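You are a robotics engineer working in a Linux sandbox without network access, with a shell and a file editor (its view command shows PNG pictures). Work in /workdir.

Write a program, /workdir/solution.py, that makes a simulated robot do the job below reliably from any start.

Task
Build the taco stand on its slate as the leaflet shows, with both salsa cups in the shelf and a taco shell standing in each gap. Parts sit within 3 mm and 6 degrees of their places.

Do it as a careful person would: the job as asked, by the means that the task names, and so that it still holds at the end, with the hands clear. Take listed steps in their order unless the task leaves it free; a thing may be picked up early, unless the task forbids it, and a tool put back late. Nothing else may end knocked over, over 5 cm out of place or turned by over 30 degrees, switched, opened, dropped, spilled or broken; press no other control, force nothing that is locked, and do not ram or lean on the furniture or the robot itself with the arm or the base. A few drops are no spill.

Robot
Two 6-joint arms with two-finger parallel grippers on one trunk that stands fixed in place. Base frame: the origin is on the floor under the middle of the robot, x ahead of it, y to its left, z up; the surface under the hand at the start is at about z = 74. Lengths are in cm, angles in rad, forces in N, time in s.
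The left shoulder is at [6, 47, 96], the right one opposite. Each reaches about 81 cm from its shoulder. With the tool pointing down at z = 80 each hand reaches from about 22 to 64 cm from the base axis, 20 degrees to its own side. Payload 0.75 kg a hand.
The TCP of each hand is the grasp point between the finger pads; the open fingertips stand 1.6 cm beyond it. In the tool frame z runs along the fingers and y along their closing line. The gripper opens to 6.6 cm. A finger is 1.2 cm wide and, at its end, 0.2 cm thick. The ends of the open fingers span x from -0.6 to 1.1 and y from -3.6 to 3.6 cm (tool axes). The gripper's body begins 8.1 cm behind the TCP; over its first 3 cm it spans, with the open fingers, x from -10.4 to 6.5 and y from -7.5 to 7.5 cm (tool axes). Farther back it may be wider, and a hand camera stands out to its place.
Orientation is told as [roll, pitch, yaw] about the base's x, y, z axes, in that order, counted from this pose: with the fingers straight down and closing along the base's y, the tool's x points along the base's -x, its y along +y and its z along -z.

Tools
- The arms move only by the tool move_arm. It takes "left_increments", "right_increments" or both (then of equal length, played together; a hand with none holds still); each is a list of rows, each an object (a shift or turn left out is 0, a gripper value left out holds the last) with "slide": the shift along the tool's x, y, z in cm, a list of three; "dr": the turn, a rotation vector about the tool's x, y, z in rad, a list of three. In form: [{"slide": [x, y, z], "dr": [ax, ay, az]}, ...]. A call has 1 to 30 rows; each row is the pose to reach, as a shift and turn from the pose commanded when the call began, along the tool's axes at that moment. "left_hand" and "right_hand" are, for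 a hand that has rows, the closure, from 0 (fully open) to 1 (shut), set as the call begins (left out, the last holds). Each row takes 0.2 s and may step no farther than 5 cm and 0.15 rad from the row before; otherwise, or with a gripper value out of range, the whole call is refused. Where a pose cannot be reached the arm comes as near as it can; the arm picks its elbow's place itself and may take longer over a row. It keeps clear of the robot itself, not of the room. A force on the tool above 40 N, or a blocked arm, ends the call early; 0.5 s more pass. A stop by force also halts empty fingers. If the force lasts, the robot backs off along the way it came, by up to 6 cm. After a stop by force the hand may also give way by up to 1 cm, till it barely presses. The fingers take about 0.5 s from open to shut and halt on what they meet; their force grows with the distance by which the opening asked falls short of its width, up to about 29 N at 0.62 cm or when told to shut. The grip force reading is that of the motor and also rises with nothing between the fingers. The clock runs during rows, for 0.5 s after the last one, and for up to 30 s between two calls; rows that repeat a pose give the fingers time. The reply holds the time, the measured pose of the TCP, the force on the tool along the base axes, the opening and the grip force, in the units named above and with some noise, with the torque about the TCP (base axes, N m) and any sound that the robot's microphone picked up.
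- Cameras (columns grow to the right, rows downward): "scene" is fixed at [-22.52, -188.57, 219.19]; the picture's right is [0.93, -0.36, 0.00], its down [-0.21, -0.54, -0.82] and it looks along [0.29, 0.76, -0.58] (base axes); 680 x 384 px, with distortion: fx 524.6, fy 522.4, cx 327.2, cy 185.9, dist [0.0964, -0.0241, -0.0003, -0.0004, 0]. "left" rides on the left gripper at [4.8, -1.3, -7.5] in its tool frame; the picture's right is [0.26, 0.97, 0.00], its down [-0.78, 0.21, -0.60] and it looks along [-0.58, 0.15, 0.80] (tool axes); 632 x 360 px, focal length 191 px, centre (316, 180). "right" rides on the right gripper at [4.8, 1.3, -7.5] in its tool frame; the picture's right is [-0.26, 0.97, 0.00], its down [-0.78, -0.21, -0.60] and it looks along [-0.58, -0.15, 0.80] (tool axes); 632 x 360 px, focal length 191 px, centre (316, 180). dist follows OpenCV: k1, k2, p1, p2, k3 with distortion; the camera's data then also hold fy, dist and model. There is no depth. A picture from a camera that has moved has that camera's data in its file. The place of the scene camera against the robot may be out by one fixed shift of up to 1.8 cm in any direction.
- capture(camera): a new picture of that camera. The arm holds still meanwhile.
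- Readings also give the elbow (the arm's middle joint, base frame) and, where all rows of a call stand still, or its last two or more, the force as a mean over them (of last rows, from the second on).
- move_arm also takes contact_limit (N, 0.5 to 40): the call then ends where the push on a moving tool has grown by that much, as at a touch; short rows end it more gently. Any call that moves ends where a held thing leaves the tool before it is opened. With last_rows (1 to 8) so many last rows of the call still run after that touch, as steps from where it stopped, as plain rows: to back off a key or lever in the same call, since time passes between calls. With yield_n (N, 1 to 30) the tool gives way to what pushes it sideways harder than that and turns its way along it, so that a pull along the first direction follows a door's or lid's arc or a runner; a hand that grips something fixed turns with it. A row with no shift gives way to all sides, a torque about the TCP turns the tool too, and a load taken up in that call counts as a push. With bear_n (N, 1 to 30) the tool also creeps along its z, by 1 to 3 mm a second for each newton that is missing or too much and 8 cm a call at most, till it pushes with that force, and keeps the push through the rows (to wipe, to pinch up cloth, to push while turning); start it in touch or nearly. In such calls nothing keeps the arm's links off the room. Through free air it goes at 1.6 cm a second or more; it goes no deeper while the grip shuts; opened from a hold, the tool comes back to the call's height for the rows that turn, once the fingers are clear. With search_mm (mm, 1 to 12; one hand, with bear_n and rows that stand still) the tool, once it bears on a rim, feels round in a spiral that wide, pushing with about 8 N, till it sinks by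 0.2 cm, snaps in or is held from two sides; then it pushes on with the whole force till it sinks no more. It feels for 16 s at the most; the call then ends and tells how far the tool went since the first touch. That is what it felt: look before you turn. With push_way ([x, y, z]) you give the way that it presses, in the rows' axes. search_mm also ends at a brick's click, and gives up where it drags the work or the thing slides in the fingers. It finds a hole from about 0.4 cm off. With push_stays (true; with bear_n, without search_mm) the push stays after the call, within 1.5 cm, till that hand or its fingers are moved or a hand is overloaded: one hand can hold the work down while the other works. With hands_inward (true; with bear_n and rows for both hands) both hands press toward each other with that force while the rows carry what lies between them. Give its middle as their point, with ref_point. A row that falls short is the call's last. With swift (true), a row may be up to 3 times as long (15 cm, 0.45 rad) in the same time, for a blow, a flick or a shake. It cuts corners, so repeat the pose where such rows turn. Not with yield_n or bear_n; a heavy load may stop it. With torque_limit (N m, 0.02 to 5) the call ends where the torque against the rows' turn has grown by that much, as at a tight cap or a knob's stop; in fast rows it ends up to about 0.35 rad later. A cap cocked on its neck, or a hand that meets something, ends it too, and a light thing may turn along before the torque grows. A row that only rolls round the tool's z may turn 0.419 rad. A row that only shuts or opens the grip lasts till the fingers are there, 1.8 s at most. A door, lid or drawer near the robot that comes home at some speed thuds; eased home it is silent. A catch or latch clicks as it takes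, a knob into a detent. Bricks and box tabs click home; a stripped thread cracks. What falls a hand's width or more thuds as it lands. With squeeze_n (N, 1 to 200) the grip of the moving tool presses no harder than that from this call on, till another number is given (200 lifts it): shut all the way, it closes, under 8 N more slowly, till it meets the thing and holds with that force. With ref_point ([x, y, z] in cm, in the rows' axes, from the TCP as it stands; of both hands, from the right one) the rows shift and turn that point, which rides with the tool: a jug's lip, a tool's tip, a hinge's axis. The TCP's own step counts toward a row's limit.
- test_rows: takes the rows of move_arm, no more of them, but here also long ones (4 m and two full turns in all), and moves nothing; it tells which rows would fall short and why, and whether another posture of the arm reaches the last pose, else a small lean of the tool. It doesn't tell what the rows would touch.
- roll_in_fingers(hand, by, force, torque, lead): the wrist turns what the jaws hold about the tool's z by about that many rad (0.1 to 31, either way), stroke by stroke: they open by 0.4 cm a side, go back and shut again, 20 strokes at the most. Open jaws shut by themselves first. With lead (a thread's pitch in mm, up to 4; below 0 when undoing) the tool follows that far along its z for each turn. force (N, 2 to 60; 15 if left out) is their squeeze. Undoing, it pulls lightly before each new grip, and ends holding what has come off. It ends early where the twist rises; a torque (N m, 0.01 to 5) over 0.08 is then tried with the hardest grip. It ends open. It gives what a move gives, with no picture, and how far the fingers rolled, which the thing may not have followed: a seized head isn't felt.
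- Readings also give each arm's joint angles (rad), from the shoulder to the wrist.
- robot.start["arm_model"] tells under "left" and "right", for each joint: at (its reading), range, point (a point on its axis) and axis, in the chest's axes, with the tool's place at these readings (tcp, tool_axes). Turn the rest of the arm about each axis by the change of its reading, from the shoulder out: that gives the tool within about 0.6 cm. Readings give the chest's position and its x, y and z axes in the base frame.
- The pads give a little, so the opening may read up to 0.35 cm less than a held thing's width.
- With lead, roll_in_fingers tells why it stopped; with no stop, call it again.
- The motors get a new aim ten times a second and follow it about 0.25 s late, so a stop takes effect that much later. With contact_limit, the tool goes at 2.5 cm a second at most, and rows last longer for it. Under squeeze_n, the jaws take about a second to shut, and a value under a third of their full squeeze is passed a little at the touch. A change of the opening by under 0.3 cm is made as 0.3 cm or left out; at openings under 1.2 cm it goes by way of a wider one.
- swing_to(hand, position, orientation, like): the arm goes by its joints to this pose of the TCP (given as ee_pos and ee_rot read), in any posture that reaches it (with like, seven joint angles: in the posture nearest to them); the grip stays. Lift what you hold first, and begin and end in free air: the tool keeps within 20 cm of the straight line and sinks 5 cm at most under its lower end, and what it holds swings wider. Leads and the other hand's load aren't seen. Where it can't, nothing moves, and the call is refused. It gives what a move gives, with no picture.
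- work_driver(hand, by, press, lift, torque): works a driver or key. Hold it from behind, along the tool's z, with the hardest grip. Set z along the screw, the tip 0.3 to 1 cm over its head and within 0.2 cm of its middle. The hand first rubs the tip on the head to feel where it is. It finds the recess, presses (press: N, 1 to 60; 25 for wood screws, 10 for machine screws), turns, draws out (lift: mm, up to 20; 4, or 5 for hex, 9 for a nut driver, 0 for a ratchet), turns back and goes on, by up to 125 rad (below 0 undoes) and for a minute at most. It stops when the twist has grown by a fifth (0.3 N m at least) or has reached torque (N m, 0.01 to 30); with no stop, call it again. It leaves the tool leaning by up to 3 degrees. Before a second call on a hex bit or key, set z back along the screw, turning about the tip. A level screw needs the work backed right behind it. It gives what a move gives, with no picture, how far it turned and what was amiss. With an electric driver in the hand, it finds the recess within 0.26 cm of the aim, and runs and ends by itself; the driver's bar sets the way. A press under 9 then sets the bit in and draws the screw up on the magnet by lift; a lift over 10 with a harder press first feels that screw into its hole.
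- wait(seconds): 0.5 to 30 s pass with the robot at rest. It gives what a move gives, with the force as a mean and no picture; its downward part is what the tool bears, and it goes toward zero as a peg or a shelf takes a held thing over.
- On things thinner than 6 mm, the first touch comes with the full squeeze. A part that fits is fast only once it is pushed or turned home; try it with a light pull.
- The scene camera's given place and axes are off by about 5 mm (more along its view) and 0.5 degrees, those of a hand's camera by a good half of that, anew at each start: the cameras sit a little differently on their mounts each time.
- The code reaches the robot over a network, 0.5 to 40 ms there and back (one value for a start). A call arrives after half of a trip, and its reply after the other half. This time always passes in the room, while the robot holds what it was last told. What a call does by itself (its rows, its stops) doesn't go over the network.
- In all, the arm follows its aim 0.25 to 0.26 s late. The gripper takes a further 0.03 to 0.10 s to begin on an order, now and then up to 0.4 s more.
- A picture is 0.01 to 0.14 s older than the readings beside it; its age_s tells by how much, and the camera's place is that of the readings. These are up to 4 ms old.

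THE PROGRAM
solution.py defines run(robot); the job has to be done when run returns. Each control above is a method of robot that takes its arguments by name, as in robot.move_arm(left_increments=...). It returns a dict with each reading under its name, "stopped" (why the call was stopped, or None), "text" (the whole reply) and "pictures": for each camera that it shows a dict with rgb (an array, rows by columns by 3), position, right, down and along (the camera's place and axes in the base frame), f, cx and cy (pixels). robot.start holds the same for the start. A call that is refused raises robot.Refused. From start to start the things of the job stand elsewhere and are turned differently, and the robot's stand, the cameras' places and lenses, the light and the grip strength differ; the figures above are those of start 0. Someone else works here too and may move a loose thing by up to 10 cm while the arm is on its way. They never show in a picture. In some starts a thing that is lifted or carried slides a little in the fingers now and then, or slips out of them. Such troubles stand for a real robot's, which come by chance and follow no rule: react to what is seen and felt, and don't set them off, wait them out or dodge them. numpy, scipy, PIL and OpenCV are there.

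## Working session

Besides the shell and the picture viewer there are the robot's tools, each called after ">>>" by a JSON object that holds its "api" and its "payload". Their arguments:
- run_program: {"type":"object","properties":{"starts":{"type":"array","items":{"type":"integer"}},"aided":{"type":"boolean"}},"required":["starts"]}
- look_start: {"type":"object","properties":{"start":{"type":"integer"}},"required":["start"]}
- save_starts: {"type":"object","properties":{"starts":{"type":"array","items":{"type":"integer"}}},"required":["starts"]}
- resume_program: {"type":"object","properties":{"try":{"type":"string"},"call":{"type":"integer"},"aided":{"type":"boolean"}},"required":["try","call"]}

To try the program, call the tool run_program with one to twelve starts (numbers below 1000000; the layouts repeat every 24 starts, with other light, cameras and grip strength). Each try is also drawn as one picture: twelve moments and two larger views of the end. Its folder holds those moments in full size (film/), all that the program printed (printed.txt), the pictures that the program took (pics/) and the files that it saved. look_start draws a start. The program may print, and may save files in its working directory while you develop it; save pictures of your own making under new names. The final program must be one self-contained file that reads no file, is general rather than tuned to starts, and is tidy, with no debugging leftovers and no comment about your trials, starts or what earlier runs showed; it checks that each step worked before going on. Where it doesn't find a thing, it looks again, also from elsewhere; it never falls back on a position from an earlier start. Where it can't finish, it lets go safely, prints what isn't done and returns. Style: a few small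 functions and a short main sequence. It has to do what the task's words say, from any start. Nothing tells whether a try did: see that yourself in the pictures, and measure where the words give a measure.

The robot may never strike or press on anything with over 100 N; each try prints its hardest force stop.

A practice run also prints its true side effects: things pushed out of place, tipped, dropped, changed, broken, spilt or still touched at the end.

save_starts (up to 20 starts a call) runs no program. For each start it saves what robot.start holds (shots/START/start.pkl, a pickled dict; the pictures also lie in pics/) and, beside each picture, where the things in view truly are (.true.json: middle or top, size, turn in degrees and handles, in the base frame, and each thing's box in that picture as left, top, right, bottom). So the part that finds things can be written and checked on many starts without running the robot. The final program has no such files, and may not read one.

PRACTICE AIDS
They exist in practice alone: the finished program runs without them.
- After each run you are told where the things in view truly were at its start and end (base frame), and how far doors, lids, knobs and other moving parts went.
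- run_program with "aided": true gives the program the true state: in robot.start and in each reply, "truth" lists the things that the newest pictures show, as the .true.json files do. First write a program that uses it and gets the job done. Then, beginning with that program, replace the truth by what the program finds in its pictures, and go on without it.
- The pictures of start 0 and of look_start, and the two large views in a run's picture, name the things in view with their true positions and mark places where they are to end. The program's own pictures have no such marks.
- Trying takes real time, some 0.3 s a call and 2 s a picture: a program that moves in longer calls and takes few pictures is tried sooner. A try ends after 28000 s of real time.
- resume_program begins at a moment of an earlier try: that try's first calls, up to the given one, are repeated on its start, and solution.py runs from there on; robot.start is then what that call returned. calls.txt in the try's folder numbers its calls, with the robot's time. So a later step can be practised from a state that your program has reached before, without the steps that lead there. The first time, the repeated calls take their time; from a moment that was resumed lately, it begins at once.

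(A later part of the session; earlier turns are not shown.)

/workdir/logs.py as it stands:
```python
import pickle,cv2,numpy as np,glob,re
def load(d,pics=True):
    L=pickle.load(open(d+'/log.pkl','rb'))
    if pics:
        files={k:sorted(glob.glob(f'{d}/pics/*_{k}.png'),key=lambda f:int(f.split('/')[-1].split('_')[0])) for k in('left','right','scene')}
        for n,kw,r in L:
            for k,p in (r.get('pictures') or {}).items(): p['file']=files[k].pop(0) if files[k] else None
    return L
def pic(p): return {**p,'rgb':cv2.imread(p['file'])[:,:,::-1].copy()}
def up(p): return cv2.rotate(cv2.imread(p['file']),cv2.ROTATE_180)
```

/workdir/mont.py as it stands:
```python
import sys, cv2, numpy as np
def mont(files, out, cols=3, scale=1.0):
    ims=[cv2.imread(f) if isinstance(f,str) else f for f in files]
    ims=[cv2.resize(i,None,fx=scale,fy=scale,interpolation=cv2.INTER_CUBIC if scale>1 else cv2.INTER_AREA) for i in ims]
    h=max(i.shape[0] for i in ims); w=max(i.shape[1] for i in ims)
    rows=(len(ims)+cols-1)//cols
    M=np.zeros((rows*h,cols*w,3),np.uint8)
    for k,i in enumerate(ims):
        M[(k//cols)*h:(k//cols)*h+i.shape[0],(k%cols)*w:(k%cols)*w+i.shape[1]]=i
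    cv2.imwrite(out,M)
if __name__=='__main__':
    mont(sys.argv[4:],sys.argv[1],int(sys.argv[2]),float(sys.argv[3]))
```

```bash
cd /workdir && cat src/h_*.py src/i_*.py src/z_*.py; cat t9.py sv.py rp.py
```

```text
# ---------------------------------------------------------------- the stand

RAIL_FOOT = SLATE_TOP - GROOVE_DEPTH
DECK_LEVEL = RAIL_FOOT + RAIL_TOP
SEATS = ([("rail", shift(0, y, RAIL_FOOT)) for y in (GROOVE_Y, -GROOVE_Y)]
         + [("divider", shift(x, 0, DECK_LEVEL - 2 * SLOT_DEPTH) @ turn("z", 90 * DEG)) for x in SLOTS]
         + [("shelf", shift(TAB_X, 0, DECK_LEVEL) @ turn("z", 90 * DEG))]
         + [("cup", shift(TAB_X, y, SLATE_TOP)) for y in (HOLE_X, -HOLE_X)]
         + [("shell", shift(x, 0, DECK_LEVEL) @ turn("z", 90 * DEG)) for x in (SLOTS[:-1] + SLOTS[1:]) / 2])


# ---------------------------------------------------------------- looking

SURVEY = {"left": [((38, 8, 104), (50, 4)), ((31, 10, 106), (27, 8)), ((34, 26, 108), (26, 26)),
                   ((38, 26, 107), (42, 26)), ((44, 28, 107), (56, 28))],
          "right": [((38, -12, 105), (50, -8)), ((34, -14, 108), (27, -14)), ((34, -46, 108), (26, -46)),
                    ((40, -44, 107), (42, -44)), ((48, -52, 107), (57, -52)), ((47, -26, 107), (59, -26))]}
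GRIP_DOUBT = spread(0.15, 0.03, 0.15, 0.5, 2, 0.5)
SLIP_DOUBT = spread(0.25, 0.02, 0.25, 0.3, 3, 0.3)
NUDGE_DOUBT = spread(0.25, 0.25, 0.02, 0.3, 0.3, 2)


def tour(world, offset):
    """Pictures of the whole table."""
    views = []
    for hand in world.hands:
        for eye, target in SURVEY[hand.side]:
            hand.travel(hand.within_reach(hand.aimed(np.add(eye, offset), (*target, TABLE_Z))))
            views.append(hand.photograph())
            views[-1].find_fingers()
        hand.travel(hand.home)
    return views


def look(hands, things):
    views = [hand.photograph() for hand in hands]
    for view in views:
        view.hand.tool.loosen(PLAY_DOUBT)
        view.settle()
        view.study(things)
    note('look', *(f"| {v.hand.side[0]} " + ' '.join(f'{t.kind[:3]}{m.quality:.2f}/{m.count}' for t, m in v.matches.items() if m) for v in views))  # dev
    dev_views(views)  # dev
    return views


def in_jaws(part, doubt):
    """A doubt about the part's place in the jaws, told in the part's frame."""
    A = adjoint(inverse(part.local))
    return A @ doubt @ A.T


def watch_load(hand, hands, things, slip=1.0):
    """Measures anew how the part sits in the jaws."""
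    for scale in (slip, 12):
        hand.load.loosen(scale * in_jaws(hand.load, SLIP_DOUBT))
        if any(view.shows(hand.load) for view in look(hands, things + [hand.load])) or not things and len(hands) == 1:
            return
    raise Trouble(f"the {hand.load.kind} is not seen in the {hand.side} hand")


def neighbours(part):
    return [thing for thing in part.world.things if thing.kind != "leaflet" and thing is not part
            and distance_between(thing.pose(), part.pose()) < 10 + thing.shape.radius]


# ---------------------------------------------------------------- handling

def shut_on(hand, part, grasp):
    """Shuts the jaws, which centre the part between them."""
    jaws = JAWS[part.kind]
    off = to_twist(inverse(approach_of(part.pose(), grasp)) @ hand.tool.pose())
    hand.grip(0, jaws.squeeze)
    note('shut', part.kind, hand.side, 'off', off[:3], off[3:] / DEG, 'width', hand.opening, 'F', hand.force)  # dev
    if not -0.45 < hand.opening - jaws.width < 0.3:
        raise Trouble(f"the jaws did not shut on the {part.kind}")
    part.reset(hand.tool, inverse(grasp.pose @ from_twist(off * [1, 0, 1, 0, 1, 0])), np.zeros((6, 6)))
    part.loosen(in_jaws(part, GRIP_DOUBT))
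    hand.load = part


def pick_up(hold):
    hand, part = hold.hand, hold.part
    hand.other.travel(hand.other.home)
    hand.travel(hand.within_reach(backed(approach_of(part.pose(), hold.grasp), 8)))
    part.loosen(NUDGE_DOUBT)
    for distance in (4, 0):
        if not look([hand], neighbours(part) + [part])[0].shows(part):
            raise Trouble(f"the {part.kind} is not where it was")
        if distance:
            hand.grip(JAWS[part.kind].gap)
        hand.settle(backed(approach_of(part.pose(), hold.grasp), distance), 0.25)
    shut_on(hand, part, hold.grasp)
    hand.glide([shift(z=3) @ hand.tool.pose()], 0.7)
    watch_load(hand, [hand], [])


def hand_over(giver, hold, meeting):
    taker, part = hold.hand, giver.load
    giver.travel(meeting @ inverse(part.local))
    taker.travel(part.pose() @ hold.grasp.pose @ shift(z=-8))
    watch_load(giver, [giver, taker], [])
    taker.grip(JAWS[part.kind].gap)
    taker.settle(part.pose() @ hold.grasp.pose @ shift(z=-4), 0.25)
    watch_load(giver, [giver, taker], [], 0.05)
    taker.settle(part.pose() @ hold.grasp.pose, 0.2)
    shut_on(taker, part, hold.grasp)
    giver.load = None
    giver.grip(JAWS[part.kind].gap)
    giver.glide([giver.tool.pose() @ shift(z=-6)])
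    watch_load(taker, [taker, giver], [])
    giver.travel(giver.home)
    giver.grip(FULL_OPENING)


# ---------------------------------------------------------------- setting a part in

Stage = namedtuple("Stage", "level aside sweep")
HOVER = {"rail": 1.3, "divider": 3.1, "shelf": 1.3, "cup": 4.0, "shell": 0.8}
# A divider goes down a little aside, so that the rails' slots take it first, and then slides onto its notches.
STAGES = {"rail": [Stage(0.1, 0, (0, 1, 0))], "shelf": [Stage(0.1, 0, (1, 0, 0))],
          "divider": [Stage(SLOT_DEPTH + 0.22, 0.45, (0, 1, 0)), Stage(0.1, 0, (1, 0, 0))],
          "cup": [Stage(0.1, 0, (0.5, 0.5, 0))], "shell": [Stage(0.1, 0, (0, 0, 0))]}
PLAY = defaultdict(lambda: 0.45, shell=0.22, cup=0.3)


class Fitting:
    """Brings a held part into its seat on the slate."""

    def __init__(self, hand, slate, seat):
        self.hand, self.part, self.slate, self.seat = hand, hand.load, slate, seat
        self.stand = [slate] + [thing for thing in slate.world.things if thing.parent is slate]
        self.feet = self.part.shape.corners[::2] * [0.5 if self.part.kind != "rail" else 1, 1, 0]
        self.eyes = [hand]

    def tool_for(self, x=0.0, y=0.0, z=0.0):
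        return self.slate.pose() @ self.seat @ shift(x, y, z) @ inverse(self.part.local)

    def offset(self):
        return inverse(self.slate.pose() @ self.seat) @ self.part.pose()

    def heights(self):
        return apply(self.offset(), self.feet)[:, 2]

    def watch(self, slip):
        watch_load(self.hand, self.eyes, self.stand, slip)
        note('  off', self.offset()[:3, 3], to_twist(self.offset())[3:] / DEG, dev_true(self))  # dev

    def arrive(self):
        hover, watcher = HOVER[self.part.kind], self.hand.other
        self.hand.travel(self.hand.within_reach(self.tool_for(z=hover + 3)))
        tools = [self.tool_for(z=hover), self.tool_for(z=hover + 3), self.tool_for(), backed(self.tool_for(), 6)]
        pose = watching_pose(watcher, self.part, self.slate.pose() @ self.seat, self.stand, tools)
        if pose is not None:
            watcher.travel(pose)
            self.eyes = [watcher, self.hand]
        self.watch(1)

    def line_up(self):
        aim = np.array([STAGES[self.part.kind][0].aside, 0, HOVER[self.part.kind]])
        for _ in range(3):
            self.hand.glide([self.tool_for(*aim)], 0.6)
            self.watch(0.03)
            if norm((apply(self.offset(), self.feet) - self.feet - aim)[:, :2]).max() < 0.22:
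                return

    def press(self, aim, sweep):
        """Bears down toward the aim and sweeps from side to side, so that the part finds its way."""
        pose, joints = self.slate.pose() @ self.seat, self.hand.solve(self.tool_for(*aim))
        path = [self.hand.nudged(joints, apply(pose, self.feet), pose[:3, :3] @ sweep * side) for side in (0, -1, 1, 0)]
        self.hand.follow(path if sweep.any() else [joints], 0.12 if sweep.any() else 0.25, free=False)
        note('  press', aim, 'w %.2f' % norm(sweep), self.offset()[:3, 3], to_twist(self.offset())[3:] / DEG, 'F', self.hand.force)  # dev

    def sink(self, stage):
        """Lowers the part step by step to the level of a stage, feeling about where it stalls."""
        stalls, aim, height = 0, np.array([stage.aside, 0.0]), self.heights().mean()
        while height > stage.level + 0.12 * bool(stalls) and stalls < 4:
            step = 0.45 if stalls else max(0.65, 0.3 * height)
            self.press(np.r_[aim, max(height - step, stage.level - 0.35)], np.multiply(stage.sweep, stalls and 0.05 + 0.15 * stalls))
            stalls, height = stalls + 1 if height - self.heights().mean() < 0.25 else 0, self.heights().mean()
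            if stalls:
                aim -= 0.5 * np.clip(self.offset()[:2, 3] - [stage.aside, 0], -0.3, 0.3)
        return stalls < 4

    def press_home(self):
        all(self.sink(stage) for stage in STAGES[self.part.kind])
        self.hand.ease()

    def is_home(self):
        twist = to_twist(self.offset())
        return norm(twist[:2]) < PLAY[self.part.kind] and self.heights().max() < 0.3 and norm(twist[3:5]) < 4 * DEG

    def let_go(self):
        self.hand.load = None
        self.part.attach(self.slate, spread(0.12, 0.12, 0.15, 1.5, 1, 1))
        self.slate.loosen(spread(0.05, 0.05, 0, 0, 0, 0.15))
        self.hand.grip(release_gap(self.part.kind))
        self.hand.glide([backed(self.hand.tool.pose(), 4)], 0.8)

    def fit(self):
        self.arrive()
        for _ in range(4):
            self.line_up()
            self.press_home()
            self.watch(0.3)
            if self.is_home():
                break
        else:
            raise Trouble(f"the {self.part.kind} does not go in")
        self.let_go()
        views = look(self.eyes, self.stand + [self.part])
        note('DONE', self.part.kind, self.offset()[:3, 3], to_twist(self.offset())[3:] / DEG, dev_true(self))  # dev
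        if not (any(view.shows(self.part) for view in views) and self.is_home()):
            raise Trouble(f"the {self.part.kind} does not sit right")


def install(world, kind, seat):
    slate = world.all("slate")[0]
    pick, place, meeting = plan([part for part in world.all(kind) if part.parent is not slate], slate.pose() @ seat)
    seat = inverse(slate.pose()) @ place.pose
    note('PLAN', kind, pick.hand.side, '%.1f' % pick.cost, place.hand.side, '%.1f' % place.cost, pick.part.pose()[:3, 3], 'tilt', [int(np.degrees(np.arccos(-h.grasp.pose[2, 2]))) for h in (pick, place)])  # dev
    pick_up(pick)
    if meeting is not None:
        hand_over(pick.hand, place, meeting)
    Fitting(place.hand, slate, seat).fit()
    place.hand.travel(place.hand.home)
    place.hand.grip(FULL_OPENING)


def run(robot):
    world = World()
    hands = [Hand(robot, world, side) for side in ("left", "right")]
    hands[1].travel(hands[1].home)
    views = []
    for offset in ((0, 0, 0), (3, -5, -2)):
        views += tour(world, offset)
        missing = take_stock(Survey(views))
        for hand in hands:
            hand.read(hand.reply)
        note('missing', missing, dev_check(world))  # dev
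        if not missing:
            break
    for kind, seat in SEATS[:LIMIT]:
        install(world, kind, seat)
# offline planning on true layouts
from sv import *
import time,sys
def scene(n):
    r=type('R',(),{})(); r.start=pickle.load(open(f'shots/{n}/start.pkl','rb')); w=World(); H=[Hand(r,w,s) for s in('left','right')]
    for h in H: h.assume(h.solve(h.home),6.6)
    TT=true_things(tr.truth(n)); Z=np.zeros((6,6)); T=[T for k,T in TT if k=='slate'][0]
    slate=Thing(w,'slate',None,T@turn('z',np.pi*(T[1,0]>0)),Z)
    for rack,(kind,places) in STOCK.items():
        Ts=[T for k,T in TT if k==kind]; C=Ts[0].copy(); C[:3,3]=np.mean([T[:3,3] for T in Ts],0); C[2,3]=74
        r=Thing(w,rack,None,C,Z)
        for p in places: Thing(w,kind,r,p,Z)
    for k,T in TT:
        if k in('cup','shell'): Thing(w,k,None,T,Z)
    return w,H,slate
def desc(h):
    T=h.pose@h.grasp.pose; return '%s%.0f%s%s'%(h.hand.side[0],np.degrees(np.arccos(-T[2,2])),'/%.1f'%h.cost if h.cost>2 else '','t%.2f'%h.grasp.tipping if h.grasp.tipping else '')
if __name__=='__main__':
  for n in eval(sys.argv[1]):
    w,H,slate=scene(n); t0=time.time(); out=[]
    for kind,local in SEATS:
        seat=slate.pose()@local; loose=[t for t in w.all(kind) if t.parent is not slate]
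        if not loose: out.append('MISSING'); continue
        try:
            a,b,m=plan(loose,seat); out.append(kind[:1]+':'+desc(a)+'>'+desc(b))
            a.part.reset(slate,local,np.zeros((6,6)))
        except Trouble as e: out.append(kind+' FAIL'); loose[0].reset(slate,local,np.zeros((6,6)))
    print(n,'%.0fs'%(time.time()-t0),' '.join(out),flush=True)
# recorded surveys -> world with views
from lib import *
from logs import *
from mont import mont
import json, truth as tr
np.set_printoptions(precision=2,suppress=True,linewidth=200)
KIND={'slate base':'slate','slotted rail':'rail','green divider':'divider','red cup shelf':'shelf','salsa cup':'cup','taco shell':'shell'}
def true_things(truth):
    return [(KIND[t['name']],shift(t['centre'][0],t['centre'][1],t['foot_top_z'][0])@turn('z',(t['yaw']+(90 if KIND[t['name']] in('shelf','shell') else 0))*DEG)) for t in truth if t['name'] in KIND]
HOME = {side: shift(34, y, 102) @ turn("y", -0.3) @ TOOL_DOWN for side, y in (("left", 36), ("right", -36))}
RUNS=sorted(glob.glob('runs/007_*')+glob.glob('runs/008_*'))
def survey(d):
    n=int(d.split('start')[1]); class_=type('R',(),{})(); class_.start=pickle.load(open(f'shots/{n%24}/start.pkl','rb'))
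    w=World(); H={s:Hand(class_,w,s) for s in('left','right')}; views=[]
    for f in sorted(glob.glob(d+'/pics/*t.png'))[2:12]:
        side='left' if 'left' in f else 'right'; p=json.load(open(f[:-3]+'json')); p['rgb']=cv2.imread(f)[:,:,::-1]
        for h in H.values(): h.assume(h.solve(HOME[h.side]),6.6)
        views.append(View(H[side],p))
    return w,H,views,true_things(tr.truth(n%24))
def draw(v,things=None,scale=1.5):
    im=cv2.resize(v.rgb[:,:,::-1].astype(np.uint8),None,fx=scale,fy=scale,interpolation=cv2.INTER_CUBIC)
    B=[t.body() for t in v.world.things]
    for t in things or v.world.things:
        e=visible_edges(v.camera,[t.body()],B,v.hulls); m=v.matches.get(t)
        for u in e.pixels: cv2.circle(im,tuple(int(x) for x in np.round(((u+.5)*scale-.5)*8)),5,(255,0,255) if m and m.quality>GOOD_MATCH[t.kind] else (0,255,255),-1,cv2.LINE_AA,3)
    return cv2.rotate(im,cv2.ROTATE_180)
"""recorded tours of new runs -> world with views"""
from lib import *
import logs,glob,pickle,time,sys
from mont import mont
np.set_printoptions(precision=2,suppress=True,linewidth=200)
KIND={'slate base':'slate','slotted rail':'rail','green divider':'divider','red cup shelf':'shelf','salsa cup':'cup','taco shell':'shell'}
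def replay(d,first=0,n=11,w=None,L=None):
    L=L or logs.load(d); R=type('R',(),{})(); R.start=L[0][2]
    if w is None: w=World(); [Hand(R,w,s) for s in('left','right')]
    H={h.side:h for h in w.hands}; V=[]; TT={}
    for name,kw,r in L[max(first,1):]:
        if name=='capture':
            V.append(View(H[kw['camera']],logs.pic(r['pictures'][kw['camera']])))
            if first==0: V[-1].find_fingers()
            for t in r.get('truth') or []:
                if t['name'] in KIND: TT[(KIND[t['name']],*t['centre'])]=t
            if len(V)==n: break
        else:
            for h in H.values(): h.read(r)
    return w,V,TT
def draw(v,things=None,scale=1.0):
    im=cv2.resize(v.rgb[:,:,::-1].astype(np.uint8),None,fx=scale,fy=scale,interpolation=cv2.INTER_CUBIC)
    B=[t.body() for t in v.world.things]
    for t in things or v.world.things:
        e=visible_edges(v.camera,[t.body()],B,v.hulls); m=v.matches.get(t)
        for u in e.pixels: cv2.circle(im,tuple(int(x) for x in np.round(((u+.5)*scale-.5)*8)),5,(255,0,255) if m and m.quality>GOOD_MATCH[t.kind] else (0,255,255),-1,cv2.LINE_AA,3)
    return cv2.rotate(im,cv2.ROTATE_180)
def errors(w,TT):
    out=[]
    for k in TT:
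        c=[norm(apply(t.pose(),t.shape.middle)-k[1:]) for t in w.all(k[0])]; out.append((round(min(c,default=99),1),k))
    return sorted(out)[::-1]
if __name__=='__main__':
    for d in sys.argv[1:]:
        w,V,TT=replay(d); t0=time.time(); miss=take_stock(Survey(V))
        print(d,miss,errors(w,TT)[:2],'t %.0f'%(time.time()-t0),flush=True)
```

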